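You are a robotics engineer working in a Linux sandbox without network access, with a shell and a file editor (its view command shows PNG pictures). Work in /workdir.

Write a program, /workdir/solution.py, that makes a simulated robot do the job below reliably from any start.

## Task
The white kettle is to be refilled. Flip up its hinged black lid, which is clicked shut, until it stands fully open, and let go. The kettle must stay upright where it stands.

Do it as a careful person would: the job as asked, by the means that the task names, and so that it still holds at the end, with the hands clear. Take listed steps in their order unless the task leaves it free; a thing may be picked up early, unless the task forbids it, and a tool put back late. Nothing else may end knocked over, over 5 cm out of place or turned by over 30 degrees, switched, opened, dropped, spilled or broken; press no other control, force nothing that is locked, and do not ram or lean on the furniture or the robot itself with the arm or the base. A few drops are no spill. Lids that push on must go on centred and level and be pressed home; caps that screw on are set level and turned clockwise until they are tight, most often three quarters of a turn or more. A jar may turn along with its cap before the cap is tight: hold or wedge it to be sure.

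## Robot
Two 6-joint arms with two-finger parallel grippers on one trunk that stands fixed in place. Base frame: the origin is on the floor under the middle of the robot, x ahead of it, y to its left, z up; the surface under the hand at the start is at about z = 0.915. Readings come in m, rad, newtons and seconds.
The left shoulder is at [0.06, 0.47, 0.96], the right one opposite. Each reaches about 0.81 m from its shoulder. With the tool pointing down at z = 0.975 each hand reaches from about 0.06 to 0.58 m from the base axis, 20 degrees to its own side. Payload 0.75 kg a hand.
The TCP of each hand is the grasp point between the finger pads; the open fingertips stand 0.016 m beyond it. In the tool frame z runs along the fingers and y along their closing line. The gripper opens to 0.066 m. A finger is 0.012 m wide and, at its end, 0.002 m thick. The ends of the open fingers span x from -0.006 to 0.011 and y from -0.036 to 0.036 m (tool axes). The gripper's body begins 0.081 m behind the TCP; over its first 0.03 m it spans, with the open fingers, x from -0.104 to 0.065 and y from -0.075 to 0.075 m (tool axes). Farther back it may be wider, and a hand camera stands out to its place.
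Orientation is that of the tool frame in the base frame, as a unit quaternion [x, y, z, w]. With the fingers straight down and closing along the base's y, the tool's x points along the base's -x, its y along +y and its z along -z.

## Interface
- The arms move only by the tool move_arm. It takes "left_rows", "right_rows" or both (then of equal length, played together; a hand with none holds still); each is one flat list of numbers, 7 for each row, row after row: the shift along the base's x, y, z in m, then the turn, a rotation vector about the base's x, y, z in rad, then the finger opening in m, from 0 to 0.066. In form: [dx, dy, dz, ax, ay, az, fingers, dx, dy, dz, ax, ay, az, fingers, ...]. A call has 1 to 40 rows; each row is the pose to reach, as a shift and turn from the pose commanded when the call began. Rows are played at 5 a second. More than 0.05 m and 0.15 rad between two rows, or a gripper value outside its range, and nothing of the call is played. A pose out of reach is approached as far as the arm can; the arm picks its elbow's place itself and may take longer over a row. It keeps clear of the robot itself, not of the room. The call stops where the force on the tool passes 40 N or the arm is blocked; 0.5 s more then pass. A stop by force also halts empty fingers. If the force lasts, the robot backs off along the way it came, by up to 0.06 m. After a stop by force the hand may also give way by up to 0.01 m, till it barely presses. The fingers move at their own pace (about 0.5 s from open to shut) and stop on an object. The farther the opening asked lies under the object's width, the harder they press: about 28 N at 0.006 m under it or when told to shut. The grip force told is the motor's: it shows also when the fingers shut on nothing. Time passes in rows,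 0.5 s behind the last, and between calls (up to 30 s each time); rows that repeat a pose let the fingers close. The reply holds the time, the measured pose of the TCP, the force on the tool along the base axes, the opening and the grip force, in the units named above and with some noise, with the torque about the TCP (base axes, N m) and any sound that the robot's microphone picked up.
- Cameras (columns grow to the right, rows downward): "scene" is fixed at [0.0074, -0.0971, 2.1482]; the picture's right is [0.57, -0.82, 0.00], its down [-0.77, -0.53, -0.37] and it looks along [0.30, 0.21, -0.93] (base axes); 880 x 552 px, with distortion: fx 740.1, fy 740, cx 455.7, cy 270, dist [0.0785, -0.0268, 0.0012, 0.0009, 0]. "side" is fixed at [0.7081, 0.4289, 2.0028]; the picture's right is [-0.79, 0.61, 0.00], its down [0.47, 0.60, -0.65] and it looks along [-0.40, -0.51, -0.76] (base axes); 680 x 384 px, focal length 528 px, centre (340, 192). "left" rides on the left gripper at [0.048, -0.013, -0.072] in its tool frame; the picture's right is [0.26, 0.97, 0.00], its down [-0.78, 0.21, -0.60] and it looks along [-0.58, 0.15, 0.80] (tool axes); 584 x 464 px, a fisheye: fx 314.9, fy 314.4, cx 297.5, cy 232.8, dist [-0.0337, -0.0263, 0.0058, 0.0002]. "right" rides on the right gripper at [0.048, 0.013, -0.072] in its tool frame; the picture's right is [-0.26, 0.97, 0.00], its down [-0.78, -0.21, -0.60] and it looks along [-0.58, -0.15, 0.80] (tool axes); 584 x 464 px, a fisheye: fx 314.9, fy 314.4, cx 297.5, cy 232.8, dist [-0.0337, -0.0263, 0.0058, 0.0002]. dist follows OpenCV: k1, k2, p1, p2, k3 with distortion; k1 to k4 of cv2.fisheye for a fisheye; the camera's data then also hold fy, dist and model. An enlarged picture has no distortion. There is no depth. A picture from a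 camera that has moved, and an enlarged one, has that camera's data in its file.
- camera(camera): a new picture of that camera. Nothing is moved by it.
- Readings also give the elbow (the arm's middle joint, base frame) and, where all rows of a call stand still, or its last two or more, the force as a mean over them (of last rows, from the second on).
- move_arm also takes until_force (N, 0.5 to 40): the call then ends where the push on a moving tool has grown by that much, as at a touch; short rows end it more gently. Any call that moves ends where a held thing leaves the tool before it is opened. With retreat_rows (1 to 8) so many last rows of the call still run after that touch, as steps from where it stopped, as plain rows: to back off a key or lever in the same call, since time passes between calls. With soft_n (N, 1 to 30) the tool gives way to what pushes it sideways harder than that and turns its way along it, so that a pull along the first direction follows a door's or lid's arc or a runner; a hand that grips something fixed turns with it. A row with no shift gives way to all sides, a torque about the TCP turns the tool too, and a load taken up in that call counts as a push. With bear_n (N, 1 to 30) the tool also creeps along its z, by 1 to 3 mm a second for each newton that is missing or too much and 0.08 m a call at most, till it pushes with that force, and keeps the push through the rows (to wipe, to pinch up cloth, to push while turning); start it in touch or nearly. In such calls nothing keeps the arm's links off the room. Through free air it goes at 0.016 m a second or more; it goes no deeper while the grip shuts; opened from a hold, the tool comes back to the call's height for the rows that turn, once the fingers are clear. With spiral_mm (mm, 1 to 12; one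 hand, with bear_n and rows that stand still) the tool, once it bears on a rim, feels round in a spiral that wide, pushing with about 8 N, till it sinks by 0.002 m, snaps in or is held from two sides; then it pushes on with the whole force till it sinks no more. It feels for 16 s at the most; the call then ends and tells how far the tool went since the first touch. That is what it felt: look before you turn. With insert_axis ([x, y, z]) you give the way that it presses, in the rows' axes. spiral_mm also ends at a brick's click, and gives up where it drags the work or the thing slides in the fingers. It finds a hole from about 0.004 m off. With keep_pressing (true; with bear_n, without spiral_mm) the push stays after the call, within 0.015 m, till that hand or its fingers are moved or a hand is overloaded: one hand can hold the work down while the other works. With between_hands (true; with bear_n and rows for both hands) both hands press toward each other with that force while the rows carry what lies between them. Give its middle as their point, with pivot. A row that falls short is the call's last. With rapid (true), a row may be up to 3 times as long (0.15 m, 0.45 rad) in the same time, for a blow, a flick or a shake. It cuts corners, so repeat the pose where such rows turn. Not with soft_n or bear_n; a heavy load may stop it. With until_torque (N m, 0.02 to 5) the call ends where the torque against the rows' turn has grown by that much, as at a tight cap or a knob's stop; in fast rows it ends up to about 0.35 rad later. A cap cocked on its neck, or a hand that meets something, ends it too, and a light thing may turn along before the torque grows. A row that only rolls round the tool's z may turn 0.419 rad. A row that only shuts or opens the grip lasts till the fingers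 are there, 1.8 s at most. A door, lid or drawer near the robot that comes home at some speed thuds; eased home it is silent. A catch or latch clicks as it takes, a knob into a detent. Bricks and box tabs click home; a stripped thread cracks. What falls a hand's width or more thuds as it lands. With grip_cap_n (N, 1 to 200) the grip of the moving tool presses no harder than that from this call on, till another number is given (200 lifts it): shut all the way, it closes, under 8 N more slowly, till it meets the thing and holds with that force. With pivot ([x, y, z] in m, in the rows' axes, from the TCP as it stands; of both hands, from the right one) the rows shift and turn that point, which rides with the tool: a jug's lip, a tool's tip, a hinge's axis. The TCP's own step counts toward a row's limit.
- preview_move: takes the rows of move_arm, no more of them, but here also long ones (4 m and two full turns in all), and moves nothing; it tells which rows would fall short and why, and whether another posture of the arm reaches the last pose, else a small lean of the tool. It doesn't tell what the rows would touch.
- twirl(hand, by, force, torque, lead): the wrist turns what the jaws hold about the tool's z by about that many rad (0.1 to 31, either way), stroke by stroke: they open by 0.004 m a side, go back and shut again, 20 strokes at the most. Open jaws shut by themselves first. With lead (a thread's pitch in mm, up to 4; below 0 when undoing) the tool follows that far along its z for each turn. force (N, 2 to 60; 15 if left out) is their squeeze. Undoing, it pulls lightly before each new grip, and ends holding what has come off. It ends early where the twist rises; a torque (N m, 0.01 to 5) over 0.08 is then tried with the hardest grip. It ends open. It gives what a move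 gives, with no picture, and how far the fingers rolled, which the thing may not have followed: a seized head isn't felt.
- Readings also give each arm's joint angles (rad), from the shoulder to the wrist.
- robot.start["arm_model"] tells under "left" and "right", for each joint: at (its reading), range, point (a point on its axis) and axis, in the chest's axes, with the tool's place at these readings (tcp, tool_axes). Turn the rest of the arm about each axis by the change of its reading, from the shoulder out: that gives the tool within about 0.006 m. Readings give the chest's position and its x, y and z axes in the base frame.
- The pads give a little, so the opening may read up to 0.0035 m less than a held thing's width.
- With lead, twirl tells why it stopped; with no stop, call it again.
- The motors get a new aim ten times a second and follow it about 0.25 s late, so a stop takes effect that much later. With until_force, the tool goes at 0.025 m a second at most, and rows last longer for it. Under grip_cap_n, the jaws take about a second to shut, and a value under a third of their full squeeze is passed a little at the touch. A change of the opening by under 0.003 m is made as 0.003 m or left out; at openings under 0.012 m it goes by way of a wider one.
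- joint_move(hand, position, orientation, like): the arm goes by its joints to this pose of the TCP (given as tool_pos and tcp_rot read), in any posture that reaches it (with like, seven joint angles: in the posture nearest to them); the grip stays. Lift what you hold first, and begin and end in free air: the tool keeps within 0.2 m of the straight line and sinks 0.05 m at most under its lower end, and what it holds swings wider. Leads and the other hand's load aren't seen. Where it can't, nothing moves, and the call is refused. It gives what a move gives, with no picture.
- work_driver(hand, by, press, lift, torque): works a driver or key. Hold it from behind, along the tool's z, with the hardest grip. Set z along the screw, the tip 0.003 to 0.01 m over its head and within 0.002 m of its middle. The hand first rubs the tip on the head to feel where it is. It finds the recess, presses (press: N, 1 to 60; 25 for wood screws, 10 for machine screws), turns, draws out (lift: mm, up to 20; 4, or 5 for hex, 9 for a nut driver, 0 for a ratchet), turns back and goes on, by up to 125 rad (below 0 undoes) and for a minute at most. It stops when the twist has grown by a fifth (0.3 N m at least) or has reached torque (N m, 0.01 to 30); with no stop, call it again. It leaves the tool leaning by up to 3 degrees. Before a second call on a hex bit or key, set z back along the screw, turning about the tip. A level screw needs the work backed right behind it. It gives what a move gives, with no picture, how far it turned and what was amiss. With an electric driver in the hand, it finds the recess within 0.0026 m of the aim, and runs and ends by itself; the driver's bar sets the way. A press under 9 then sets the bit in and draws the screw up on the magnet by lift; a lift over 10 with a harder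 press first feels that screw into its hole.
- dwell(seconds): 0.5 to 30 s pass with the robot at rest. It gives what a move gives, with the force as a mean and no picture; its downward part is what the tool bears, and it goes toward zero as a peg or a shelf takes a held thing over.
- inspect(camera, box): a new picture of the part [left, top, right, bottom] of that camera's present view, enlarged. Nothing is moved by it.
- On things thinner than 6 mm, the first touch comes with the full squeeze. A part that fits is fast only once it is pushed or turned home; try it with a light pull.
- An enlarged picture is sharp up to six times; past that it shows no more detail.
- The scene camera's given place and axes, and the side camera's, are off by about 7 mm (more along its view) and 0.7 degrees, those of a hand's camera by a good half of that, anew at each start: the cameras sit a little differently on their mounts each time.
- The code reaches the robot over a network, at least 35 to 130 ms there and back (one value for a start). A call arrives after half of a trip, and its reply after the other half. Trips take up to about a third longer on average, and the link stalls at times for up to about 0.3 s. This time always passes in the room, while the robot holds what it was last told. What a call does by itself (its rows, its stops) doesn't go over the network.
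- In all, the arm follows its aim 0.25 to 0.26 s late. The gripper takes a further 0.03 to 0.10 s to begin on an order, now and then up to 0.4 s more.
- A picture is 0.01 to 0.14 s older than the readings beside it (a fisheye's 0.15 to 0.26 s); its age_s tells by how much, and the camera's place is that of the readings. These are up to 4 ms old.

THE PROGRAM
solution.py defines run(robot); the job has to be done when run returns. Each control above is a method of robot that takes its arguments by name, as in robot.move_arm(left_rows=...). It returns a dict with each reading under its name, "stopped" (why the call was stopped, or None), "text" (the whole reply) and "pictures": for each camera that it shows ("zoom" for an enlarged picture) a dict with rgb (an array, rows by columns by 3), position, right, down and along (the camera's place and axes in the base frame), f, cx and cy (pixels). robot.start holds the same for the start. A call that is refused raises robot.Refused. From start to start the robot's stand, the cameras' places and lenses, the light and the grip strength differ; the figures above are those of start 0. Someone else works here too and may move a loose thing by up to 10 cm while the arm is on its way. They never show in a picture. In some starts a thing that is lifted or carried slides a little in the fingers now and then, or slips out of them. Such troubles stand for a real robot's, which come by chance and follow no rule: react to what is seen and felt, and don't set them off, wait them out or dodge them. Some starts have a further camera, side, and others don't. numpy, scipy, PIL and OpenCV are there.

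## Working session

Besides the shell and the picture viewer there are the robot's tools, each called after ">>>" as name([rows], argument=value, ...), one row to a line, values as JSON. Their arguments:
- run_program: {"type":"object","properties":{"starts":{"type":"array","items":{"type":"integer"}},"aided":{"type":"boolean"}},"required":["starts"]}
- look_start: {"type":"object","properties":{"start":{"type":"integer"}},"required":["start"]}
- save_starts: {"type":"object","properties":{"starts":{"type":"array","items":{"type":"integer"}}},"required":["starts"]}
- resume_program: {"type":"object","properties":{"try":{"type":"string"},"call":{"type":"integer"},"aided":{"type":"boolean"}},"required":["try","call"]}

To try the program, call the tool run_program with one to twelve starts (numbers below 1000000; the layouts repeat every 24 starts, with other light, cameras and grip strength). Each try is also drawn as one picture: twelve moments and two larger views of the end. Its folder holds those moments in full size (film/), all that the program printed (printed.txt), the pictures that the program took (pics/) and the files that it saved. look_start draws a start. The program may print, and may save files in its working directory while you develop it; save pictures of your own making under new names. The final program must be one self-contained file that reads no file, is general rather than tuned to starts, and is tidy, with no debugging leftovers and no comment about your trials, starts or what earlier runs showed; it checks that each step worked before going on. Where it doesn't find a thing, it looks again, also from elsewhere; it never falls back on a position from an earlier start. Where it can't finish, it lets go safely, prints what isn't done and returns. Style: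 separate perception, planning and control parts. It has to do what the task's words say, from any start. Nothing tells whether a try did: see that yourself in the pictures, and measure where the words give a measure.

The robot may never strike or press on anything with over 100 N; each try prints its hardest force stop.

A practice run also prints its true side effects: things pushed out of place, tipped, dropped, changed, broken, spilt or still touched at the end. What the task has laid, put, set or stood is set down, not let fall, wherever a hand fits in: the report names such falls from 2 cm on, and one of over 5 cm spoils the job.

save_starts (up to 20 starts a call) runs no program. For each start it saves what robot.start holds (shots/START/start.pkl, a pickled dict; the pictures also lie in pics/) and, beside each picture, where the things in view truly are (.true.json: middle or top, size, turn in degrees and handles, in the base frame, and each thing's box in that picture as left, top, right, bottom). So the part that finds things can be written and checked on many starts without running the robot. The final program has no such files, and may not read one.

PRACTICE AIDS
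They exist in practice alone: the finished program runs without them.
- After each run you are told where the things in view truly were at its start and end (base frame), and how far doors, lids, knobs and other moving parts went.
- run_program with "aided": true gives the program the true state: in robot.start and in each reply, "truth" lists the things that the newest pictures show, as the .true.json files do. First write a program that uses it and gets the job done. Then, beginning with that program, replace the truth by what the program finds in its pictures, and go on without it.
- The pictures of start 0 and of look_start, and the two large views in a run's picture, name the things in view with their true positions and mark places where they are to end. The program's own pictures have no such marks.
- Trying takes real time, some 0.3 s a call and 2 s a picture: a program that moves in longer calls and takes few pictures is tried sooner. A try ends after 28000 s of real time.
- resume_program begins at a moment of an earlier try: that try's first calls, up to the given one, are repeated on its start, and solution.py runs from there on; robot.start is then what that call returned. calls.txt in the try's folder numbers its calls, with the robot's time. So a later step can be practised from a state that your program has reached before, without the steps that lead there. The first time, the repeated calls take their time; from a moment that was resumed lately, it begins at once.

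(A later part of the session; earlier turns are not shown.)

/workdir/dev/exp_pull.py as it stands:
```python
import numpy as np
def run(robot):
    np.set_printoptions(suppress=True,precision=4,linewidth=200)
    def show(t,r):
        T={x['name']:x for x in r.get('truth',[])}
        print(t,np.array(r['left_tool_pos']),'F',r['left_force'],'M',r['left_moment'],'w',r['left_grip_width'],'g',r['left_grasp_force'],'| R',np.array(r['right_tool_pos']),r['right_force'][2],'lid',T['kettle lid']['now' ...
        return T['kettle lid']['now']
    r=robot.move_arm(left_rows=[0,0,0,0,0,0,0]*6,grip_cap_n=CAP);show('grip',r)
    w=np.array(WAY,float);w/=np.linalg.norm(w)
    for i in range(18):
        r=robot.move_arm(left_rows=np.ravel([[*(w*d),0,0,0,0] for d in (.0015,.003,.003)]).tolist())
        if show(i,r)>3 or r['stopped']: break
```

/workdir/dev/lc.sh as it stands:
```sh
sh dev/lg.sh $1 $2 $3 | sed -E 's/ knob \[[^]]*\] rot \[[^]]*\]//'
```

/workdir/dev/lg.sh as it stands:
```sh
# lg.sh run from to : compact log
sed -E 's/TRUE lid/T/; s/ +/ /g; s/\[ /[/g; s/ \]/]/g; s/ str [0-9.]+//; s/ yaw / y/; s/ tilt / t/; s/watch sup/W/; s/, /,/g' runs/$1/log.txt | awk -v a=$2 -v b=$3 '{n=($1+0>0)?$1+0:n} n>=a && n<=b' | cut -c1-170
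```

>>> run_program(starts=[53,54,55,56,57,58,59,60,61,62,63,64])

```text
start 53: the program ran to its end; ended at 138 s after 80 calls; force stops 0; side effects: none; picture: runs/033_start53/film.png
truly, at the start (base frame, m): kettle lid middle [0.439, -0.017, 1.114], turned to -0.0 degrees (shut 0.0, open 82.0); slice of bread middle [0.371, 0.5, 0.922]; slice of bread middle [0.371, 0.36, 0.922]; toaster browning dial middle [0.521, 0.47, 0.953], turned to 100.0 degrees (shut 0.0, open 250.0); toaster cancel button middle [0.525, 0.53, 0.953], slid to -0.0 (shut 0.0, open 0.002); dispenser tap middle [0.555, -0.65, 1.114], turned to 0.0 degrees (shut 0.0, open 50.0); cereal dispenser knob middle [0.551, -0.3, 1.067], turned to -0.0 degrees (shut 0.0, open 360.0); toaster lever middle [0.631, 0.5, 1.041], slid to -0.0 (shut 0.0, open 0.076); toaster middle [0.662, 0.5, 1.01], turned -90.0 degrees; cereal dispenser middle [0.64, -0.3, 1.1], turned -90.0 degrees; iced tea dispenser middle [0.658, -0.65, 1.079], turned -90.0 degrees; dispenser lid middle [0.68, -0.65, 1.258], turned 90.0 degrees
truly, at the end (base frame, m): kettle lid middle [0.438, 0.036, 1.171], turned to 82.0 degrees (shut 0.0, open 82.0); slice of bread middle [0.371, 0.5, 0.922]; slice of bread middle [0.371, 0.36, 0.922]; toaster browning dial middle [0.521, 0.47, 0.953], turned to 100.0 degrees (shut 0.0, open 250.0); dispenser tap middle [0.555, -0.65, 1.114], turned to 0.0 degrees (shut 0.0, open 50.0); cereal dispenser knob middle [0.551, -0.3, 1.067], turned to -0.0 degrees (shut 0.0, open 360.0); toaster lever middle [0.631, 0.5, 1.041], slid to -0.0 (shut 0.0, open 0.076); toaster middle [0.662, 0.5, 1.01], turned -90.0 degrees; cereal dispenser middle [0.64, -0.3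, 1.1], turned -90.0 degrees; iced tea dispenser middle [0.658, -0.65, 1.079], turned -90.0 degrees; dispenser lid middle [0.68, -0.65, 1.258], turned 90.0 degrees
truly, parts that move: kettle lid turns from 0 (shut) to 82 (open) degrees: -0 at the start, -0 to 82 on the way, 82 at the end; toaster browning dial turns from 0 (shut) to 250 (open) degrees: 100 at the start, 100 to 100 on the way, 100 at the end; toaster cancel button slides from 0 (shut) to 2 (open) mm: -0 at the start, -0 to -0 on the way, -0 at the end; dispenser tap turns from 0 (shut) to 50 (open) degrees: 0 at the start, 0 to 0 on the way, 0 at the end; cereal dispenser knob turns from 0 (shut) to 360 (open) degrees: -0 at the start, -0 to -0 on the way, -0 at the end; toaster lever slides from 0 (shut) to 76 (open) mm: -0 at the start, -0 to -0 on the way, -0 at the end; kettle switch turns from 0 (shut) to 14 (open) degrees: -0 at the start, -0 to -0 on the way, 0 at the end; snack cupboard drawer slides from 0 (shut) to 420 (open) mm: 0 at the start, 0 to 0 on the way, 0 at the end
80 Done: the lid stands fully open, the kettle is upright and the hands are clear.

start 54: the program ran to its end; ended at 131 s after 73 calls; force stops 0; side effects: none; picture: runs/033_start54/film.png
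truly, at the start (base frame, m): kettle lid middle [0.439, -0.067, 1.114], turned to -0.0 degrees (shut 0.0, open 82.0); slice of bread middle [0.371, 0.45, 0.922]; slice of bread middle [0.371, 0.31, 0.922]; cereal dispenser knob middle [0.551, -0.35, 1.067], turned to -0.0 degrees (shut 0.0, open 360.0); toaster cancel button middle [0.525, 0.48, 0.953], slid to -0.0 (shut 0.0, open 0.002); toaster browning dial middle [0.521, 0.42, 0.953], turned to 100.0 degrees (shut 0.0, open 250.0); dispenser tap middle [0.555, -0.7, 1.114], turned to 0.0 degrees (shut 0.0, open 50.0); toaster lever middle [0.631, 0.45, 1.041], slid to -0.0 (shut 0.0, open 0.076); cereal dispenser middle [0.64, -0.35, 1.1], turned -90.0 degrees; toaster middle [0.662, 0.45, 1.01], turned -90.0 degrees; iced tea dispenser middle [0.658, -0.7, 1.079], turned -90.0 degrees; breakfast drawers top drawer middle [0.491, -0.451, 0.754], slid to 0.0 (shut 0.0, open 0.42)
truly, at the end (base frame, m): kettle lid middle [0.443, -0.006, 1.171], turned to 81.9 degrees (shut 0.0, open 82.0); slice of bread middle [0.371, 0.45, 0.922]; cereal dispenser knob middle [0.551, -0.35, 1.067], turned to -0.0 degrees (shut 0.0, open 360.0); slice of bread middle [0.371, 0.31, 0.922]; toaster browning dial middle [0.521, 0.42, 0.953], turned to 100.0 degrees (shut 0.0, open 250.0); dispenser tap middle [0.555, -0.7, 1.114], turned to 0.0 degrees (shut 0.0, open 50.0); toaster lever middle [0.631, 0.45, 1.041], slid to -0.0 (shut 0.0, open 0.076); cereal dispenser middle [0.64, -0.35, 1.1], turned -90.0 degrees; toaster middle [0.662, 0.45, 1.01], turned -90.0 degrees; iced tea dispenser middle [0.658, -0.7, 1.079], turned -90.0 degrees; dispenser lid middle [0.68, -0.7, 1.258], turned 90.0 degrees; breakfast drawers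 top drawer middle [0.491, -0.451, 0.754], slid to 0.0 (shut 0.0, open 0.42)
truly, parts that move: kettle lid turns from 0 (shut) to 82 (open) degrees: -0 at the start, -0 to 82 on the way, 81.9 at the end; cereal dispenser knob turns from 0 (shut) to 360 (open) degrees: -0 at the start, -0 to -0 on the way, -0 at the end; toaster cancel button slides from 0 (shut) to 2 (open) mm: -0 at the start, -0 to -0 on the way, -0 at the end; toaster browning dial turns from 0 (shut) to 250 (open) degrees: 100 at the start, 100 to 100 on the way, 100 at the end; dispenser tap turns from 0 (shut) to 50 (open) degrees: 0 at the start, 0 to 0 on the way, 0 at the end; toaster lever slides from 0 (shut) to 76 (open) mm: -0 at the start, -0 to -0 on the way, -0 at the end; breakfast drawers top drawer slides from 0 (shut) to 420 (open) mm: 0 at the start, 0 to 0 on the way, 0 at the end; kettle switch turns from 0 (shut) to 14 (open) degrees: -0 at the start, -0 to -0 on the way, 0 at the end
73 Done: the lid stands fully open, the kettle is upright and the hands are clear.

start 55: the program ran to its end; ended at 127 s after 75 calls; force stops 0; side effects: none; picture: runs/033_start55/film.png
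truly, at the start (base frame, m): kettle lid middle [0.439, 0.033, 1.114], turned to -0.0 degrees (shut 0.0, open 82.0); slice of bread middle [0.371, 0.41, 0.922]; slice of bread middle [0.371, 0.55, 0.922]; dispenser tap middle [0.555, -0.6, 1.114], turned to 0.0 degrees (shut 0.0, open 50.0); toaster browning dial middle [0.521, 0.52, 0.953], turned to 100.0 degrees (shut 0.0, open 250.0); toaster cancel button middle [0.525, 0.58, 0.953], slid to -0.0 (shut 0.0, open 0.002); cereal dispenser knob middle [0.551, -0.25, 1.067], turned to -0.0 degrees (shut 0.0, open 360.0); toaster lever middle [0.631, 0.55, 1.041], slid to -0.0 (shut 0.0, open 0.076); toaster middle [0.662, 0.55, 1.01], turned -90.0 degrees; iced tea dispenser middle [0.658, -0.6, 1.079], turned -90.0 degrees; dispenser lid middle [0.68, -0.6, 1.258], turned 90.0 degrees; cereal dispenser middle [0.64, -0.25, 1.1], turned -90.0 degrees
truly, at the end (base frame, m): kettle lid middle [0.442, 0.089, 1.171], turned to 82.0 degrees (shut 0.0, open 82.0); slice of bread middle [0.371, 0.41, 0.922]; slice of bread middle [0.371, 0.55, 0.922]; dispenser tap middle [0.555, -0.6, 1.114], turned to 0.0 degrees (shut 0.0, open 50.0); toaster browning dial middle [0.521, 0.52, 0.953], turned to 100.0 degrees (shut 0.0, open 250.0); cereal dispenser knob middle [0.551, -0.25, 1.067], turned to -0.0 degrees (shut 0.0, open 360.0); toaster lever middle [0.631, 0.55, 1.041], slid to -0.0 (shut 0.0, open 0.076); toaster middle [0.662, 0.55, 1.01], turned -90.0 degrees; iced tea dispenser middle [0.658, -0.6, 1.079], turned -90.0 degrees; dispenser lid middle [0.68, -0.6, 1.258], turned 90.0 degrees; cereal dispenser middle [0.64, -0.25, 1.1], turned -90.0 degrees
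truly, parts that move: kettle lid turns from 0 (shut) to 82 (open) degrees: -0 at the start, -0 to 82 on the way, 82 at the end; dispenser tap turns from 0 (shut) to 50 (open) degrees: 0 at the start, 0 to 0 on the way, 0 at the end; toaster browning dial turns from 0 (shut) to 250 (open) degrees: 100 at the start, 100 to 100 on the way, 100 at the end; toaster cancel button slides from 0 (shut) to 2 (open) mm: -0 at the start, -0 to -0 on the way, -0 at the end; cereal dispenser knob turns from 0 (shut) to 360 (open) degrees: -0 at the start, -0 to -0 on the way, -0 at the end; toaster lever slides from 0 (shut) to 76 (open) mm: -0 at the start, -0 to -0 on the way, -0 at the end; kettle switch turns from 0 (shut) to 14 (open) degrees: -0 at the start, -0 to -0 on the way, 0 at the end
75 Done: the lid stands fully open, the kettle is upright and the hands are clear.

start 56: the program ran to its end; ended at 132 s after 73 calls; force stops 0; side effects: none; picture: runs/033_start56/film.png
truly, at the start (base frame, m): kettle lid middle [0.439, -0.017, 1.114], turned to -0.0 degrees (shut 0.0, open 82.0); slice of bread middle [0.371, 0.5, 0.922]; slice of bread middle [0.371, 0.36, 0.922]; toaster browning dial middle [0.521, 0.47, 0.953], turned to 100.0 degrees (shut 0.0, open 250.0); toaster cancel button middle [0.525, 0.53, 0.953], slid to -0.0 (shut 0.0, open 0.002); dispenser tap middle [0.555, -0.65, 1.114], turned to 0.0 degrees (shut 0.0, open 50.0); cereal dispenser knob middle [0.551, -0.3, 1.067], turned to -0.0 degrees (shut 0.0, open 360.0); toaster lever middle [0.631, 0.5, 1.041], slid to -0.0 (shut 0.0, open 0.076); toaster middle [0.662, 0.5, 1.01], turned -90.0 degrees; cereal dispenser middle [0.64, -0.3, 1.1], turned -90.0 degrees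; iced tea dispenser middle [0.658, -0.65, 1.079], turned -90.0 degrees; dispenser lid middle [0.68, -0.65, 1.258], turned 90.0 degrees
truly, at the end (base frame, m): kettle lid middle [0.441, 0.038, 1.171], turned to 82.0 degrees (shut 0.0, open 82.0); slice of bread middle [0.371, 0.5, 0.922]; slice of bread middle [0.371, 0.36, 0.922]; toaster browning dial middle [0.521, 0.47, 0.953], turned to 100.0 degrees (shut 0.0, open 250.0); toaster cancel button middle [0.525, 0.53, 0.953], slid to -0.0 (shut 0.0, open 0.002); dispenser tap middle [0.555, -0.65, 1.114], turned to 0.0 degrees (shut 0.0, open 50.0); cereal dispenser knob middle [0.551, -0.3, 1.067], turned to -0.0 degrees (shut 0.0, open 360.0); toaster lever middle [0.631, 0.5, 1.041], slid to -0.0 (shut 0.0, open 0.076); toaster middle [0.662, 0.5, 1.01], turned -90.0 degrees; cereal dispenser middle [0.64, -0.3, 1.1], turned -90.0 degrees; iced tea dispenser middle [0.658, -0.65, 1.079], turned -90.0 degrees; dispenser lid middle [0.68, -0.65, 1.258], turned 90.0 degrees
truly, parts that move: kettle lid turns from 0 (shut) to 82 (open) degrees: -0 at the start, -0 to 82 on the way, 82 at the end; toaster browning dial turns from 0 (shut) to 250 (open) degrees: 100 at the start, 100 to 100 on the way, 100 at the end; toaster cancel button slides from 0 (shut) to 2 (open) mm: -0 at the start, -0 to -0 on the way, -0 at the end; dispenser tap turns from 0 (shut) to 50 (open) degrees: 0 at the start, 0 to 0 on the way, 0 at the end; cereal dispenser knob turns from 0 (shut) to 360 (open) degrees: -0 at the start, -0 to -0 on the way, -0 at the end; toaster lever slides from 0 (shut) to 76 (open) mm: -0 at the start, -0 to -0 on the way, -0 at the end; kettle switch turns from 0 (shut) to 14 (open) degrees: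 -0 at the start, -0 to -0 on the way, 0 at the end
73 Done: the lid stands fully open, the kettle is upright and the hands are clear.

start 57: the program ran to its end; ended at 132 s after 78 calls; force stops 0; side effects: none; picture: runs/033_start57/film.png
truly, at the start (base frame, m): kettle lid middle [0.439, -0.067, 1.114], turned to -0.0 degrees (shut 0.0, open 82.0); slice of bread middle [0.371, 0.45, 0.922]; cereal dispenser knob middle [0.551, -0.35, 1.067], turned to -0.0 degrees (shut 0.0, open 360.0); slice of bread middle [0.371, 0.31, 0.922]; toaster cancel button middle [0.525, 0.48, 0.953], slid to -0.0 (shut 0.0, open 0.002); toaster browning dial middle [0.521, 0.42, 0.953], turned to 100.0 degrees (shut 0.0, open 250.0); toaster lever middle [0.631, 0.45, 1.041], slid to -0.0 (shut 0.0, open 0.076); cereal dispenser middle [0.64, -0.35, 1.1], turned -90.0 degrees; toaster middle [0.662, 0.45, 1.01], turned -90.0 degrees; iced tea dispenser middle [0.658, -0.7, 1.079], turned -90.0 degrees; breakfast drawers top drawer middle [0.491, -0.451, 0.754], slid to 0.0 (shut 0.0, open 0.42)
truly, at the end (base frame, m): kettle lid middle [0.44, -0.013, 1.171], turned to 81.8 degrees (shut 0.0, open 82.0); slice of bread middle [0.371, 0.45, 0.922]; cereal dispenser knob middle [0.551, -0.35, 1.067], turned to -0.0 degrees (shut 0.0, open 360.0); slice of bread middle [0.371, 0.31, 0.922]; toaster browning dial middle [0.521, 0.42, 0.953], turned to 100.0 degrees (shut 0.0, open 250.0); toaster lever middle [0.631, 0.45, 1.041], slid to -0.0 (shut 0.0, open 0.076); cereal dispenser middle [0.64, -0.35, 1.1], turned -90.0 degrees; toaster middle [0.662, 0.45, 1.01], turned -90.0 degrees; iced tea dispenser middle [0.658, -0.7, 1.079],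 turned -90.0 degrees
truly, parts that move: kettle lid turns from 0 (shut) to 82 (open) degrees: -0 at the start, -0 to 82 on the way, 81.8 at the end; cereal dispenser knob turns from 0 (shut) to 360 (open) degrees: -0 at the start, -0 to -0 on the way, -0 at the end; toaster cancel button slides from 0 (shut) to 2 (open) mm: -0 at the start, -0 to -0 on the way, -0 at the end; toaster browning dial turns from 0 (shut) to 250 (open) degrees: 100 at the start, 100 to 100 on the way, 100 at the end; toaster lever slides from 0 (shut) to 76 (open) mm: -0 at the start, -0 to -0 on the way, -0 at the end; breakfast drawers top drawer slides from 0 (shut) to 420 (open) mm: 0 at the start, 0 to 0 on the way, 0 at the end; kettle switch turns from 0 (shut) to 14 (open) degrees: -0 at the start, -0 to -0 on the way, 0 at the end
78 Done: the lid stands fully open, the kettle is upright and the hands are clear.

start 58: the program ran to its end; ended at 125 s after 71 calls; force stops 0; side effects: none; picture: runs/033_start58/film.png
truly, at the start (base frame, m): kettle lid middle [0.439, 0.033, 1.114], turned to -0.0 degrees (shut 0.0, open 82.0); slice of bread middle [0.371, 0.41, 0.922]; slice of bread middle [0.371, 0.55, 0.922]; dispenser tap middle [0.555, -0.6, 1.114], turned to 0.0 degrees (shut 0.0, open 50.0); toaster browning dial middle [0.521, 0.52, 0.953], turned to 100.0 degrees (shut 0.0, open 250.0); toaster cancel button middle [0.525, 0.58, 0.953], slid to -0.0 (shut 0.0, open 0.002); cereal dispenser knob middle [0.551, -0.25, 1.067], turned to -0.0 degrees (shut 0.0, open 360.0); toaster lever middle [0.631, 0.55, 1.041], slid to -0.0 (shut 0.0, open 0.076); iced tea dispenser middle [0.658, -0.6, 1.079], turned -90.0 degrees; toaster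 middle [0.662, 0.55, 1.01], turned -90.0 degrees; dispenser lid middle [0.68, -0.6, 1.258], turned 90.0 degrees; cereal dispenser middle [0.64, -0.25, 1.1], turned -90.0 degrees
truly, at the end (base frame, m): kettle lid middle [0.442, 0.087, 1.171], turned to 82.0 degrees (shut 0.0, open 82.0); slice of bread middle [0.371, 0.41, 0.922]; slice of bread middle [0.371, 0.55, 0.922]; dispenser tap middle [0.555, -0.6, 1.114], turned to 0.0 degrees (shut 0.0, open 50.0); toaster browning dial middle [0.521, 0.52, 0.953], turned to 100.0 degrees (shut 0.0, open 250.0); cereal dispenser knob middle [0.551, -0.25, 1.067], turned to -0.0 degrees (shut 0.0, open 360.0); toaster lever middle [0.631, 0.55, 1.041], slid to -0.0 (shut 0.0, open 0.076); iced tea dispenser middle [0.658, -0.6, 1.079], turned -90.0 degrees; toaster middle [0.662, 0.55, 1.01], turned -90.0 degrees; dispenser lid middle [0.68, -0.6, 1.258], turned 90.0 degrees; cereal dispenser middle [0.64, -0.25, 1.1], turned -90.0 degrees
truly, parts that move: kettle lid turns from 0 (shut) to 82 (open) degrees: -0 at the start, -0 to 82 on the way, 82 at the end; dispenser tap turns from 0 (shut) to 50 (open) degrees: 0 at the start, 0 to 0 on the way, 0 at the end; toaster browning dial turns from 0 (shut) to 250 (open) degrees: 100 at the start, 100 to 100 on the way, 100 at the end; toaster cancel button slides from 0 (shut) to 2 (open) mm: -0 at the start, -0 to -0 on the way, -0 at the end; cereal dispenser knob turns from 0 (shut) to 360 (open) degrees: -0 at the start, -0 to -0 on the way, -0 at the end; toaster lever slides from 0 (shut) to 76 (open) mm: -0 at the start, -0 to -0 on the way, -0 at the end; kettle switch turns from 0 (shut) to 14 (open) degrees: -0 at the start, -0 to -0 on the way, 0 at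 the end
71 Done: the lid stands fully open, the kettle is upright and the hands are clear.

start 59: the program ran to its end; ended at 145 s after 80 calls; force stops 0; side effects: none; picture: runs/033_start59/film.png
truly, at the start (base frame, m): kettle lid middle [0.439, -0.017, 1.114], turned to -0.0 degrees (shut 0.0, open 82.0); slice of bread middle [0.371, 0.5, 0.922]; slice of bread middle [0.371, 0.36, 0.922]; toaster browning dial middle [0.521, 0.47, 0.953], turned to 100.0 degrees (shut 0.0, open 250.0); toaster cancel button middle [0.525, 0.53, 0.953], slid to -0.0 (shut 0.0, open 0.002); dispenser tap middle [0.555, -0.65, 1.114], turned to 0.0 degrees (shut 0.0, open 50.0); cereal dispenser knob middle [0.551, -0.3, 1.067], turned to -0.0 degrees (shut 0.0, open 360.0); toaster lever middle [0.631, 0.5, 1.041], slid to -0.0 (shut 0.0, open 0.076); toaster middle [0.662, 0.5, 1.01], turned -90.0 degrees; cereal dispenser middle [0.64, -0.3, 1.1], turned -90.0 degrees; iced tea dispenser middle [0.658, -0.65, 1.079], turned -90.0 degrees; dispenser lid middle [0.68, -0.65, 1.258], turned 90.0 degrees
truly, at the end (base frame, m): kettle lid middle [0.44, 0.037, 1.171], turned to 82.0 degrees (shut 0.0, open 82.0); slice of bread middle [0.371, 0.5, 0.922]; slice of bread middle [0.371, 0.36, 0.922]; toaster browning dial middle [0.521, 0.47, 0.953], turned to 100.0 degrees (shut 0.0, open 250.0); toaster cancel button middle [0.525, 0.53, 0.953], slid to -0.0 (shut 0.0, open 0.002); cereal dispenser knob middle [0.551, -0.3, 1.067], turned to -0.0 degrees (shut 0.0, open 360.0); dispenser tap middle [0.555, -0.65, 1.114], turned to 0.0 degrees (shut 0.0, open 50.0); toaster lever middle [0.631, 0.5, 1.041], slid to -0.0 (shut 0.0,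 open 0.076); toaster middle [0.662, 0.5, 1.01], turned -90.0 degrees; cereal dispenser middle [0.64, -0.3, 1.1], turned -90.0 degrees; iced tea dispenser middle [0.658, -0.65, 1.079], turned -90.0 degrees; dispenser lid middle [0.68, -0.65, 1.258], turned 90.0 degrees
truly, parts that move: kettle lid turns from 0 (shut) to 82 (open) degrees: -0 at the start, -0 to 82 on the way, 82 at the end; toaster browning dial turns from 0 (shut) to 250 (open) degrees: 100 at the start, 100 to 100 on the way, 100 at the end; toaster cancel button slides from 0 (shut) to 2 (open) mm: -0 at the start, -0 to -0 on the way, -0 at the end; dispenser tap turns from 0 (shut) to 50 (open) degrees: 0 at the start, 0 to 0 on the way, 0 at the end; cereal dispenser knob turns from 0 (shut) to 360 (open) degrees: -0 at the start, -0 to -0 on the way, -0 at the end; toaster lever slides from 0 (shut) to 76 (open) mm: -0 at the start, -0 to -0 on the way, -0 at the end; kettle switch turns from 0 (shut) to 14 (open) degrees: -0 at the start, -0 to -0 on the way, 0 at the end; snack cupboard drawer slides from 0 (shut) to 420 (open) mm: 0 at the start, 0 to 0 on the way, 0 at the end
80 Done: the lid stands fully open, the kettle is upright and the hands are clear.

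start 60: the program ran to its end; ended at 134 s after 82 calls; force stops 0; side effects: none; picture: runs/033_start60/film.png
truly, at the start (base frame, m): kettle lid middle [0.439, 0.033, 1.114], turned to -0.0 degrees (shut 0.0, open 82.0); slice of bread middle [0.371, 0.41, 0.922]; slice of bread middle [0.371, 0.55, 0.922]; dispenser tap middle [0.555, -0.6, 1.114], turned to 0.0 degrees (shut 0.0, open 50.0); toaster browning dial middle [0.521, 0.52, 0.953], turned to 100.0 degrees (shut 0.0, open 250.0); toaster cancel button middle [0.525, 0.58, 0.953], slid to -0.0 (shut 0.0, open 0.002); cereal dispenser knob middle [0.551, -0.25, 1.067], turned to -0.0 degrees (shut 0.0, open 360.0); toaster lever middle [0.631, 0.55, 1.041], slid to -0.0 (shut 0.0, open 0.076); toaster middle [0.662, 0.55, 1.01], turned -90.0 degrees; iced tea dispenser middle [0.658, -0.6, 1.079], turned -90.0 degrees; dispenser lid middle [0.68, -0.6, 1.258], turned 90.0 degrees; cereal dispenser middle [0.64, -0.25, 1.1], turned -90.0 degrees
truly, at the end (base frame, m): kettle lid middle [0.439, 0.087, 1.171], turned to 81.9 degrees (shut 0.0, open 82.0); slice of bread middle [0.371, 0.41, 0.922]; slice of bread middle [0.371, 0.55, 0.922]; dispenser tap middle [0.555, -0.6, 1.114], turned to 0.0 degrees (shut 0.0, open 50.0); toaster browning dial middle [0.521, 0.52, 0.953], turned to 100.0 degrees (shut 0.0, open 250.0); toaster cancel button middle [0.525, 0.58, 0.953], slid to -0.0 (shut 0.0, open 0.002); cereal dispenser knob middle [0.551, -0.25, 1.067], turned to -0.0 degrees (shut 0.0, open 360.0); toaster lever middle [0.631, 0.55, 1.041], slid to -0.0 (shut 0.0, open 0.076); iced tea dispenser middle [0.658, -0.6, 1.079], turned -90.0 degrees; toaster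 middle [0.662, 0.55, 1.01], turned -90.0 degrees; dispenser lid middle [0.68, -0.6, 1.258], turned 90.0 degrees; cereal dispenser middle [0.64, -0.25, 1.1], turned -90.0 degrees
truly, parts that move: kettle lid turns from 0 (shut) to 82 (open) degrees: -0 at the start, -0 to 81.9 on the way, 81.9 at the end; dispenser tap turns from 0 (shut) to 50 (open) degrees: 0 at the start, 0 to 0 on the way, 0 at the end; toaster browning dial turns from 0 (shut) to 250 (open) degrees: 100 at the start, 100 to 100 on the way, 100 at the end; toaster cancel button slides from 0 (shut) to 2 (open) mm: -0 at the start, -0 to -0 on the way, -0 at the end; cereal dispenser knob turns from 0 (shut) to 360 (open) degrees: -0 at the start, -0 to -0 on the way, -0 at the end; toaster lever slides from 0 (shut) to 76 (open) mm: -0 at the start, -0 to -0 on the way, -0 at the end; kettle switch turns from 0 (shut) to 14 (open) degrees: -0 at the start, -0 to -0 on the way, 0 at the end
82 Done: the lid stands fully open, the kettle is upright and the hands are clear.

start 61: the program ran to its end; ended at 131 s after 77 calls; force stops 0; side effects: none; picture: runs/033_start61/film.png
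truly, at the start (base frame, m): kettle lid middle [0.439, -0.017, 1.114], turned to -0.0 degrees (shut 0.0, open 82.0); slice of bread middle [0.371, 0.5, 0.922]; slice of bread middle [0.371, 0.36, 0.922]; toaster browning dial middle [0.521, 0.47, 0.953], turned to 100.0 degrees (shut 0.0, open 250.0); toaster cancel button middle [0.525, 0.53, 0.953], slid to -0.0 (shut 0.0, open 0.002); dispenser tap middle [0.555, -0.65, 1.114], turned to 0.0 degrees (shut 0.0, open 50.0); cereal dispenser knob middle [0.551, -0.3, 1.067], turned to -0.0 degrees (shut 0.0, open 360.0); toaster lever middle [0.631, 0.5, 1.041], slid to -0.0 (shut 0.0, open 0.076); toaster middle [0.662, 0.5, 1.01], turned -90.0 degrees; cereal dispenser middle [0.64, -0.3, 1.1], turned -90.0 degrees; iced tea dispenser middle [0.658, -0.65, 1.079], turned -90.0 degrees; dispenser lid middle [0.68, -0.65, 1.258], turned 90.0 degrees
truly, at the end (base frame, m): kettle lid middle [0.441, 0.038, 1.171], turned to 82.0 degrees (shut 0.0, open 82.0); slice of bread middle [0.371, 0.5, 0.922]; slice of bread middle [0.371, 0.36, 0.922]; toaster browning dial middle [0.521, 0.47, 0.953], turned to 100.0 degrees (shut 0.0, open 250.0); toaster cancel button middle [0.525, 0.53, 0.953], slid to -0.0 (shut 0.0, open 0.002); dispenser tap middle [0.555, -0.65, 1.114], turned to 0.0 degrees (shut 0.0, open 50.0); cereal dispenser knob middle [0.551, -0.3, 1.067], turned to -0.0 degrees (shut 0.0, open 360.0); toaster lever middle [0.631, 0.5, 1.041], slid to -0.0 (shut 0.0, open 0.076); toaster middle [0.662, 0.5, 1.01], turned -90.0 degrees; cereal dispenser middle [0.64, -0.3, 1.1], turned -90.0 degrees; iced tea dispenser middle [0.658, -0.65, 1.079], turned -90.0 degrees; dispenser lid middle [0.68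, -0.65, 1.258], turned 90.0 degrees
truly, parts that move: kettle lid turns from 0 (shut) to 82 (open) degrees: -0 at the start, -0 to 82 on the way, 82 at the end; toaster browning dial turns from 0 (shut) to 250 (open) degrees: 100 at the start, 100 to 100 on the way, 100 at the end; toaster cancel button slides from 0 (shut) to 2 (open) mm: -0 at the start, -0 to -0 on the way, -0 at the end; dispenser tap turns from 0 (shut) to 50 (open) degrees: 0 at the start, 0 to 0 on the way, 0 at the end; cereal dispenser knob turns from 0 (shut) to 360 (open) degrees: -0 at the start, -0 to -0 on the way, -0 at the end; toaster lever slides from 0 (shut) to 76 (open) mm: -0 at the start, -0 to -0 on the way, -0 at the end; kettle switch turns from 0 (shut) to 14 (open) degrees: -0 at the start, -0 to -0 on the way, -0 at the end
77 Done: the lid stands fully open, the kettle is upright and the hands are clear.

start 62: the program ran to its end; ended at 128 s after 73 calls; force stops 0; side effects: none; picture: runs/033_start62/film.png
truly, at the start (base frame, m): kettle lid middle [0.439, -0.017, 1.114], turned to -0.0 degrees (shut 0.0, open 82.0); slice of bread middle [0.371, 0.5, 0.922]; slice of bread middle [0.371, 0.36, 0.922]; toaster browning dial middle [0.521, 0.47, 0.953], turned to 100.0 degrees (shut 0.0, open 250.0); toaster cancel button middle [0.525, 0.53, 0.953], slid to -0.0 (shut 0.0, open 0.002); dispenser tap middle [0.555, -0.65, 1.114], turned to 0.0 degrees (shut 0.0, open 50.0); cereal dispenser knob middle [0.551, -0.3, 1.067], turned to -0.0 degrees (shut 0.0, open 360.0); toaster lever middle [0.631, 0.5, 1.041], slid to -0.0 (shut 0.0, open 0.076); toaster middle [0.662, 0.5, 1.01], turned -90.0 degrees; cereal dispenser middle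 [0.64, -0.3, 1.1], turned -90.0 degrees; iced tea dispenser middle [0.658, -0.65, 1.079], turned -90.0 degrees; dispenser lid middle [0.68, -0.65, 1.258], turned 90.0 degrees
truly, at the end (base frame, m): kettle lid middle [0.441, 0.037, 1.171], turned to 81.9 degrees (shut 0.0, open 82.0); slice of bread middle [0.371, 0.5, 0.922]; slice of bread middle [0.371, 0.36, 0.922]; toaster browning dial middle [0.521, 0.47, 0.953], turned to 100.0 degrees (shut 0.0, open 250.0); toaster cancel button middle [0.525, 0.53, 0.953], slid to -0.0 (shut 0.0, open 0.002); dispenser tap middle [0.555, -0.65, 1.114], turned to 0.0 degrees (shut 0.0, open 50.0); cereal dispenser knob middle [0.551, -0.3, 1.067], turned to -0.0 degrees (shut 0.0, open 360.0); toaster lever middle [0.631, 0.5, 1.041], slid to -0.0 (shut 0.0, open 0.076); toaster middle [0.662, 0.5, 1.01], turned -90.0 degrees; cereal dispenser middle [0.64, -0.3, 1.1], turned -90.0 degrees; iced tea dispenser middle [0.658, -0.65, 1.079], turned -90.0 degrees; dispenser lid middle [0.68, -0.65, 1.258], turned 90.0 degrees
truly, parts that move: kettle lid turns from 0 (shut) to 82 (open) degrees: -0 at the start, -0 to 82 on the way, 81.9 at the end; toaster browning dial turns from 0 (shut) to 250 (open) degrees: 100 at the start, 100 to 100 on the way, 100 at the end; toaster cancel button slides from 0 (shut) to 2 (open) mm: -0 at the start, -0 to -0 on the way, -0 at the end; dispenser tap turns from 0 (shut) to 50 (open) degrees: 0 at the start, 0 to 0 on the way, 0 at the end; cereal dispenser knob turns from 0 (shut) to 360 (open) degrees: -0 at the start, -0 to -0 on the way, -0 at the end; toaster lever slides from 0 (shut) to 76 (open) mm: -0 at the start, -0 to -0 on the way, -0 at the end; kettle switch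 turns from 0 (shut) to 14 (open) degrees: -0 at the start, -0 to -0 on the way, 0 at the end
73 Done: the lid stands fully open, the kettle is upright and the hands are clear.

start 63: the program ran to its end; ended at 159 s after 100 calls; force stops 0; side effects: none; picture: runs/033_start63/film.png
truly, at the start (base frame, m): kettle lid middle [0.439, -0.017, 1.114], turned to -0.0 degrees (shut 0.0, open 82.0); slice of bread middle [0.371, 0.5, 0.922]; slice of bread middle [0.371, 0.36, 0.922]; toaster browning dial middle [0.521, 0.47, 0.953], turned to 100.0 degrees (shut 0.0, open 250.0); toaster cancel button middle [0.525, 0.53, 0.953], slid to -0.0 (shut 0.0, open 0.002); dispenser tap middle [0.555, -0.65, 1.114], turned to 0.0 degrees (shut 0.0, open 50.0); cereal dispenser knob middle [0.551, -0.3, 1.067], turned to -0.0 degrees (shut 0.0, open 360.0); toaster lever middle [0.631, 0.5, 1.041], slid to -0.0 (shut 0.0, open 0.076); toaster middle [0.662, 0.5, 1.01], turned -90.0 degrees; cereal dispenser middle [0.64, -0.3, 1.1], turned -90.0 degrees; iced tea dispenser middle [0.658, -0.65, 1.079], turned -90.0 degrees; dispenser lid middle [0.68, -0.65, 1.258], turned 90.0 degrees
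truly, at the end (base frame, m): kettle lid middle [0.442, 0.038, 1.171], turned to 82.0 degrees (shut 0.0, open 82.0); slice of bread middle [0.371, 0.5, 0.922]; slice of bread middle [0.371, 0.36, 0.922]; toaster browning dial middle [0.521, 0.47, 0.953], turned to 100.0 degrees (shut 0.0, open 250.0); dispenser tap middle [0.555, -0.65, 1.114], turned to 0.0 degrees (shut 0.0, open 50.0); cereal dispenser knob middle [0.551, -0.3, 1.067], turned to -0.0 degrees (shut 0.0, open 360.0); toaster cancel button middle [0.525, 0.53, 0.953], slid to -0.0 (shut 0.0, open 0.002); toaster lever middle [0.631, 0.5, 1.041], slid to -0.0 (shut 0.0, open 0.076); toaster middle [0.662, 0.5, 1.01], turned -90.0 degrees; cereal dispenser middle [0.64, -0.3, 1.1], turned -90.0 degrees; iced tea dispenser middle [0.658, -0.65, 1.079], turned -90.0 degrees; dispenser lid middle [0.68, -0.65, 1.258], turned 90.0 degrees
truly, parts that move: kettle lid turns from 0 (shut) to 82 (open) degrees: -0 at the start, -0 to 82 on the way, 82 at the end; toaster browning dial turns from 0 (shut) to 250 (open) degrees: 100 at the start, 100 to 100 on the way, 100 at the end; toaster cancel button slides from 0 (shut) to 2 (open) mm: -0 at the start, -0 to -0 on the way, -0 at the end; dispenser tap turns from 0 (shut) to 50 (open) degrees: 0 at the start, 0 to 0 on the way, 0 at the end; cereal dispenser knob turns from 0 (shut) to 360 (open) degrees: -0 at the start, -0 to -0 on the way, -0 at the end; toaster lever slides from 0 (shut) to 76 (open) mm: -0 at the start, -0 to -0 on the way, -0 at the end; kettle switch turns from 0 (shut) to 14 (open) degrees: -0 at the start, -0 to -0 on the way, 0 at the end
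100 Done: the lid stands fully open, the kettle is upright and the hands are clear.

start 64: the program ran to its end; ended at 127 s after 74 calls; force stops 0; side effects: none; picture: runs/033_start64/film.png
truly, at the start (base frame, m): kettle lid middle [0.439, -0.017, 1.114], turned to -0.0 degrees (shut 0.0, open 82.0); slice of bread middle [0.371, 0.5, 0.922]; slice of bread middle [0.371, 0.36, 0.922]; toaster browning dial middle [0.521, 0.47, 0.953], turned to 100.0 degrees (shut 0.0, open 250.0); toaster cancel button middle [0.525, 0.53, 0.953], slid to -0.0 (shut 0.0, open 0.002); dispenser tap middle [0.555, -0.65, 1.114], turned to 0.0 degrees (shut 0.0, open 50.0); cereal dispenser knob middle [0.551, -0.3, 1.067], turned to -0.0 degrees (shut 0.0, open 360.0); toaster lever middle [0.631, 0.5, 1.041], slid to -0.0 (shut 0.0, open 0.076); toaster middle [0.662, 0.5, 1.01], turned -90.0 degrees; cereal dispenser middle [0.64, -0.3, 1.1], turned -90.0 degrees; iced tea dispenser middle [0.658, -0.65, 1.079], turned -90.0 degrees; dispenser lid middle [0.68, -0.65, 1.258], turned 90.0 degrees
truly, at the end (base frame, m): kettle lid middle [0.44, 0.035, 1.171], turned to 82.0 degrees (shut 0.0, open 82.0); slice of bread middle [0.371, 0.5, 0.922]; slice of bread middle [0.371, 0.36, 0.922]; toaster browning dial middle [0.521, 0.47, 0.953], turned to 100.0 degrees (shut 0.0, open 250.0); toaster cancel button middle [0.525, 0.53, 0.953], slid to -0.0 (shut 0.0, open 0.002); dispenser tap middle [0.555, -0.65, 1.114], turned to 0.0 degrees (shut 0.0, open 50.0); cereal dispenser knob middle [0.551, -0.3, 1.067], turned to -0.0 degrees (shut 0.0, open 360.0); toaster lever middle [0.631, 0.5, 1.041], slid to -0.0 (shut 0.0, open 0.076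); toaster middle [0.662, 0.5, 1.01], turned -90.0 degrees; cereal dispenser middle [0.64, -0.3, 1.1], turned -90.0 degrees; iced tea dispenser middle [0.658, -0.65, 1.079], turned -90.0 degrees; dispenser lid middle [0.68, -0.65, 1.258], turned 90.0 degrees
truly, parts that move: kettle lid turns from 0 (shut) to 82 (open) degrees: -0 at the start, -0 to 82 on the way, 82 at the end; toaster browning dial turns from 0 (shut) to 250 (open) degrees: 100 at the start, 100 to 100 on the way, 100 at the end; toaster cancel button slides from 0 (shut) to 2 (open) mm: -0 at the start, -0 to -0 on the way, -0 at the end; dispenser tap turns from 0 (shut) to 50 (open) degrees: 0 at the start, 0 to 0 on the way, 0 at the end; cereal dispenser knob turns from 0 (shut) to 360 (open) degrees: -0 at the start, -0 to -0 on the way, -0 at the end; toaster lever slides from 0 (shut) to 76 (open) mm: -0 at the start, -0 to -0 on the way, -0 at the end; kettle switch turns from 0 (shut) to 14 (open) degrees: -0 at the start, -0 to -0 on the way, 0 at the end
74 Done: the lid stands fully open, the kettle is upright and the hands are clear.
```

```bash
cd /workdir; python3 dev/sum.py 033
```

```text
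53 left [-54 26 65 ] str 10 Fz -22.2 g 31.7 [1.4 1. 2.4] trk 5 2 sup 0.63 [0.67, 0.7] lid [10.5] 13 [81.5, 81.9] foot [-1.5, 2.3, 0.2] yaw 0.0 maxz 0.2 tilt 0.2
54 left [-54 22 80 ] str 7 Fz -12.9 g 30.8 [-0.9 -0.9 2.7] trk 5 3 sup 0.62 [0.69, 0.62] lid [8.1] 12 [81.7, 81.8] foot [-3.0, 11.1, 0.0] yaw -6.8 maxz 1.7 tilt 1.0
55 left [-48 30 80 ] str 7 Fz -19.7 g 31.8 [1.1 2.9 2.9] trk 5 3 sup 0.6 [0.7, 0.67] lid [7.1] 11 [82.5, 81.9] foot [-0.4, 5.1, 0.6] yaw -3.7 maxz 2.3 tilt 1.1
56 left [-54 30 80 ] str 7 Fz -11.8 g 32.1 [0.6 2.1 2.8] trk 5 3 sup 0.58 [0.66, 0.7] lid [7.5] 12 [82.9, 82.0] foot [0.1, 4.3, -0.1] yaw -0.8 maxz 1.2 tilt 0.5
57 left [-54 22 80 ] str 12 Fz -23.5 g 23.5 [0.7 1.3 3.4] trk 5 2 sup 0.61 [0.65, 0.68] lid [10.4] 12 [82.6, 81.7] foot [-0.6, 4.9, 0.1] yaw -0.9 maxz 0.9 tilt 0.4
58 left [-48 30 80 ] str 9 Fz -14.1 g 27.4 [0.7 1.8 1.6] trk 5 2 sup 0.61 [0.69, 0.69] lid [9.9] 11 [81.7, 82.1] foot [0.5, 4.4, 0.6] yaw -1.5 maxz 1.7 tilt 0.7
59 left [-54 26 65 ] str 8 Fz -15.8 g 32.1 [0.1 1.9 2.8] trk 5 2 sup 0.64 [0.67, 0.72] lid [5.0] 13 [82.5, 82.1] foot [0.0, 4.1, 0.8] yaw -0.8 maxz 1.2 tilt 0.4
60 left [-48 30 80 ] str 8 Fz -22.0 g 20.6 [1.3 2. 2.5] trk 6 2 sup 0.61 [0.66, 0.71] lid [8.2] 13 [82.1, 81.4] foot [-0.6, 4.4, 0.1] yaw 0.7 maxz 1.0 tilt 0.6
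61 left [-54 30 80 ] str 9 Fz -23.7 g 31.4 [0.1 1.4 2.9] trk 5 2 sup 0.61 [0.71, 0.71] lid [9.1] 12 [82.5, 81.4] foot [0.5, 3.8, 0.2] yaw -1.4 maxz 1.2 tilt 0.7
62 left [-54 30 80 ] str 7 Fz -16.2 g 20.4 [1.1 2.3 1.8] trk 5 2 sup 0.6 [0.68, 0.7] lid [5.6] 13 [81.6, 81.2] foot [-0.1, 3.0, -0.2] yaw -1.8 maxz 1.1 tilt 0.8
63 left [-54 22 80 ] str 8 Fz -14.8 g 23.0 [-0.5 0.5 3. ] trk 11 2 sup 0.64 [0.68, 0.7] lid [8.8] 11 [81.2, 82.0] foot [1.0, 4.4, 0.3] yaw -2.0 maxz 0.7 tilt 0.5
64 left [-54 26 65 ] str 9 Fz -24.1 g 32.3 [0.1 0.4 3.3] trk 5 3 sup 0.58 [0.69, 0.67] lid [11.1] 10 [81.3, 81.9] foot [-0.2, 0.2, -1.2] yaw -0.5 maxz 0.0 tilt 0.7
```

```bash
cd /workdir; sed -i 's/^        print(t,np.array.*/        print(t,np.array(r["left_tool_pos"]),"F",r["left_force"],"g",r["left_grasp_force"],"lid",T["kettle lid"]["now"],r["stopped"] or "")/' dev/exp_pull.py; (echo "CAP=22;WAY=[0,.35,.94]"; cat dev/exp_pull.py) > solution.py; sh dev/lc.sh 033_start63 10 52 | cut -c1-150
```

```text
10 move l err [2.3 0.6 -3.5] [-0.1 0.3 0.] lead [2 3 -9 -17 12 15] F 7 w 0.0659 g 0.0 
11 track l sup 0.68 knob 0.65 lid -0.4 in tool [-4.8 -16.6 99.] 
12 move l err [-2.8 -1.5 -1.4] [0.5 0. -0.1] lead [0 3 -21 12 5 -11] F 16 w 0.0659 g 0.1 
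16 track l sup 0.69 knob 0.71 lid -0.5 in tool [-1.5 1.9 53.5] 
17 move l err [1.2 2.1 -1.1] [0.2 0.2 0.1] lead [-1 3 -20 -2 0 2] F 17 w 0.0659 g 0.1 
19 track l sup 0.70 knob 0.73 lid -0.9 in tool [-1.8 -3.4 24.8] 
20 move l err [-1.5 -1.4 -1.7] [-0.2 0.1 -0.1] lead [2 2 -25 -11 17 10] F 18 w 0.0659 g 0.1 
22 track l sup 0.71 knob 0.73 lid -1.0 in tool [-1.4 2.1 8.4] 
23 move l err [0.7 -1.1 1.1] [-0.2 -0.2 -0.1] lead [-4 -26 -20 -8 20 8] F 10 w 0.0659 g 0.1 
28 track l sup 0.69 knob 0.73 lid -0.9 in tool [3.3 -0.3 9.8] 
29 move l err [1.2 -0.2 -3.2] [0.1 -0.2 0.1] lead [-1 -30 -7 0 18 4] F 9 w 0.0659 g 0.1 
31 track l sup 0.73 knob 0.72 lid -1.2 in tool [-2.7 -1.1 7.9] 
32 move l err [-1.6 -1. -2.7] [0.6 0.2 0.] lead [-2 -32 -18 10 14 -8] F 7 w 0.0659 g 0.0 
39 track l sup 0.71 knob 0.73 lid -1.1 in tool [0.4 2.6 10.] 
40 move l err [1.1 0.2 1.8] [-0.6 -0.2 -0.2] lead [-5 -30 -5 -4 18 4] F 15 w 0.0659 g 0.1 
42 track l sup 0.70 knob 0.73 lid -1.2 in tool [2.3 -0.9 10.3] 
43 move l err [0.2 0.6 -2.1] [0.7 0.1 -0.] lead [0 -31 -1 1 6 5] F 16 w 0.0659 g 0.1 
45 track l sup 0.72 knob 0.73 lid -1.4 in tool [-2.7 -0.6 10.1] 
46 move l err [-0.4 0.9 -2.1] [-0.1 0. 0.2] lead [0 -3 -27 9 23 -4] F 13 w 0.0659 g 0.0 
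50 track l sup 0.71 knob 0.73 lid -1.5 in tool [-0.1 1. 10.6] 
51 W 0.66 lid 0.70 LID -0.2 foot [0. 0. 0.] rot [0. 0. 0.] 
```

>>> resume_program(try="029_start48", call=36, aided=true)

```text
start 48: the program ran to its end; ended at 92 s after 14 calls; force stops 0; side effects: kettle is still touched; picture: runs/034_start48/film.png
truly, at the start (base frame, m): kettle lid middle [0.439, -0.067, 1.114], turned to -0.0 degrees (shut 0.0, open 82.0); slice of bread middle [0.371, 0.45, 0.922]; cereal dispenser knob middle [0.551, -0.35, 1.067], turned to -0.0 degrees (shut 0.0, open 360.0); slice of bread middle [0.371, 0.31, 0.922]; toaster cancel button middle [0.525, 0.48, 0.953], slid to -0.0 (shut 0.0, open 0.002); toaster browning dial middle [0.521, 0.42, 0.953], turned to 100.0 degrees (shut 0.0, open 250.0); dispenser tap middle [0.555, -0.7, 1.114], turned to 0.0 degrees (shut 0.0, open 50.0); toaster lever middle [0.631, 0.45, 1.041], slid to -0.0 (shut 0.0, open 0.076); cereal dispenser middle [0.64, -0.35, 1.1], turned -90.0 degrees; toaster middle [0.662, 0.45, 1.01], turned -90.0 degrees; iced tea dispenser middle [0.658, -0.7, 1.079], turned -90.0 degrees; breakfast drawers top drawer middle [0.491, -0.451, 0.754], slid to 0.0 (shut 0.0, open 0.42)
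truly, at the end (base frame, m): kettle lid middle [0.438, -0.065, 1.114], turned to -0.0 degrees (shut 0.0, open 82.0); kettle middle [0.438, -0.037, 1.013], turned 90.0 degrees; cereal dispenser knob middle [0.551, -0.35, 1.067], turned to -0.0 degrees (shut 0.0, open 360.0); cereal dispenser middle [0.64, -0.35, 1.1], turned -90.0 degrees; kettle base middle [0.63, 0.088, 0.926], turned -90.0 degrees; kettle plug middle [0.887, -0.07, 1.1], turned -90.0 degrees; kettle base cord middle [0.833, -0.01, 0.947]
truly, parts that move: kettle lid turns from 0 (shut) to 82 (open) degrees: -0 at the start, -0 to 0.2 on the way, -0 at the end; cereal dispenser knob turns from 0 (shut) to 360 (open) degrees: -0 at the start, -0 to -0 on the way, -0 at the end; toaster cancel button slides from 0 (shut) to 2 (open) mm: -0 at the start, -0 to -0 on the way, -0 at the end; toaster browning dial turns from 0 (shut) to 250 (open) degrees: 100 at the start, 100 to 100 on the way, 100 at the end; dispenser tap turns from 0 (shut) to 50 (open) degrees: 0 at the start, 0 to 0 on the way, 0 at the end; toaster lever slides from 0 (shut) to 76 (open) mm: -0 at the start, -0 to -0 on the way, -0 at the end; breakfast drawers top drawer slides from 0 (shut) to 420 (open) mm: 0 at the start, 0 to 0 on the way, 0 at the end
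grip [ 0.4421 -0.07    1.1448] F [1.5, -4.4, -6.1] g 16.7 lid 0.0 
0 [ 0.4419 -0.0698  1.1449] F [0.0, -2.4, -10.2] g 17.1 lid 0.0 
1 [ 0.4415 -0.0696  1.1448] F [-0.7, -2.9, -11.6] g 16.8 lid 0.0 
2 [ 0.4413 -0.0694  1.1449] F [3.4, -8.2, -9.1] g 16.2 lid 0.0 
3 [ 0.4407 -0.0689  1.1453] F [-1.8, -2.7, -12.9] g 16.5 lid 0.1 
4 [ 0.4403 -0.0685  1.1455] F [-1.6, -2.0, -14.5] g 16.3 lid 0.1 
5 [ 0.4398 -0.0681  1.1456] F [-6.6, 2.4, -17.3] g 16.8 lid 0.1 
6 [ 0.4394 -0.0677  1.1458] F [-3.2, -1.1, -16.8] g 16.6 lid 0.1 
7 [ 0.4391 -0.0674  1.146 ] F [-5.0, 1.6, -18.3] g 17.0 lid 0.1 
8 [ 0.4386 -0.067   1.1468] F [-10.2, 6.9, -22.3] g 16.3 lid 0.2 
9 [ 0.438  -0.0663  1.1481] F [-11.7, 10.0, -25.1] g 16.9 lid 0.2 
10 [ 0.4378 -0.0659  1.1507] F [-12.8, 10.2, -22.4] g 16.7 lid 0.1 
11 [ 0.4377 -0.0659  1.1515] F [-9.4, 5.3, -22.0] g 17.3 lid 0.1 
12 [ 0.4433 -0.0582  1.1731] F [-4.6, 4.0, -3.8] g 5.4 lid -0.0 stopped in row 3 (left hand): the held thing left the tool; the commanded pose is now the measured one
```

```bash
cd /workdir; (echo "CAP=25;WAY=[0,.35,.94]"; cat dev/exp_pull.py) > solution.py
```

```text
(no output)
```

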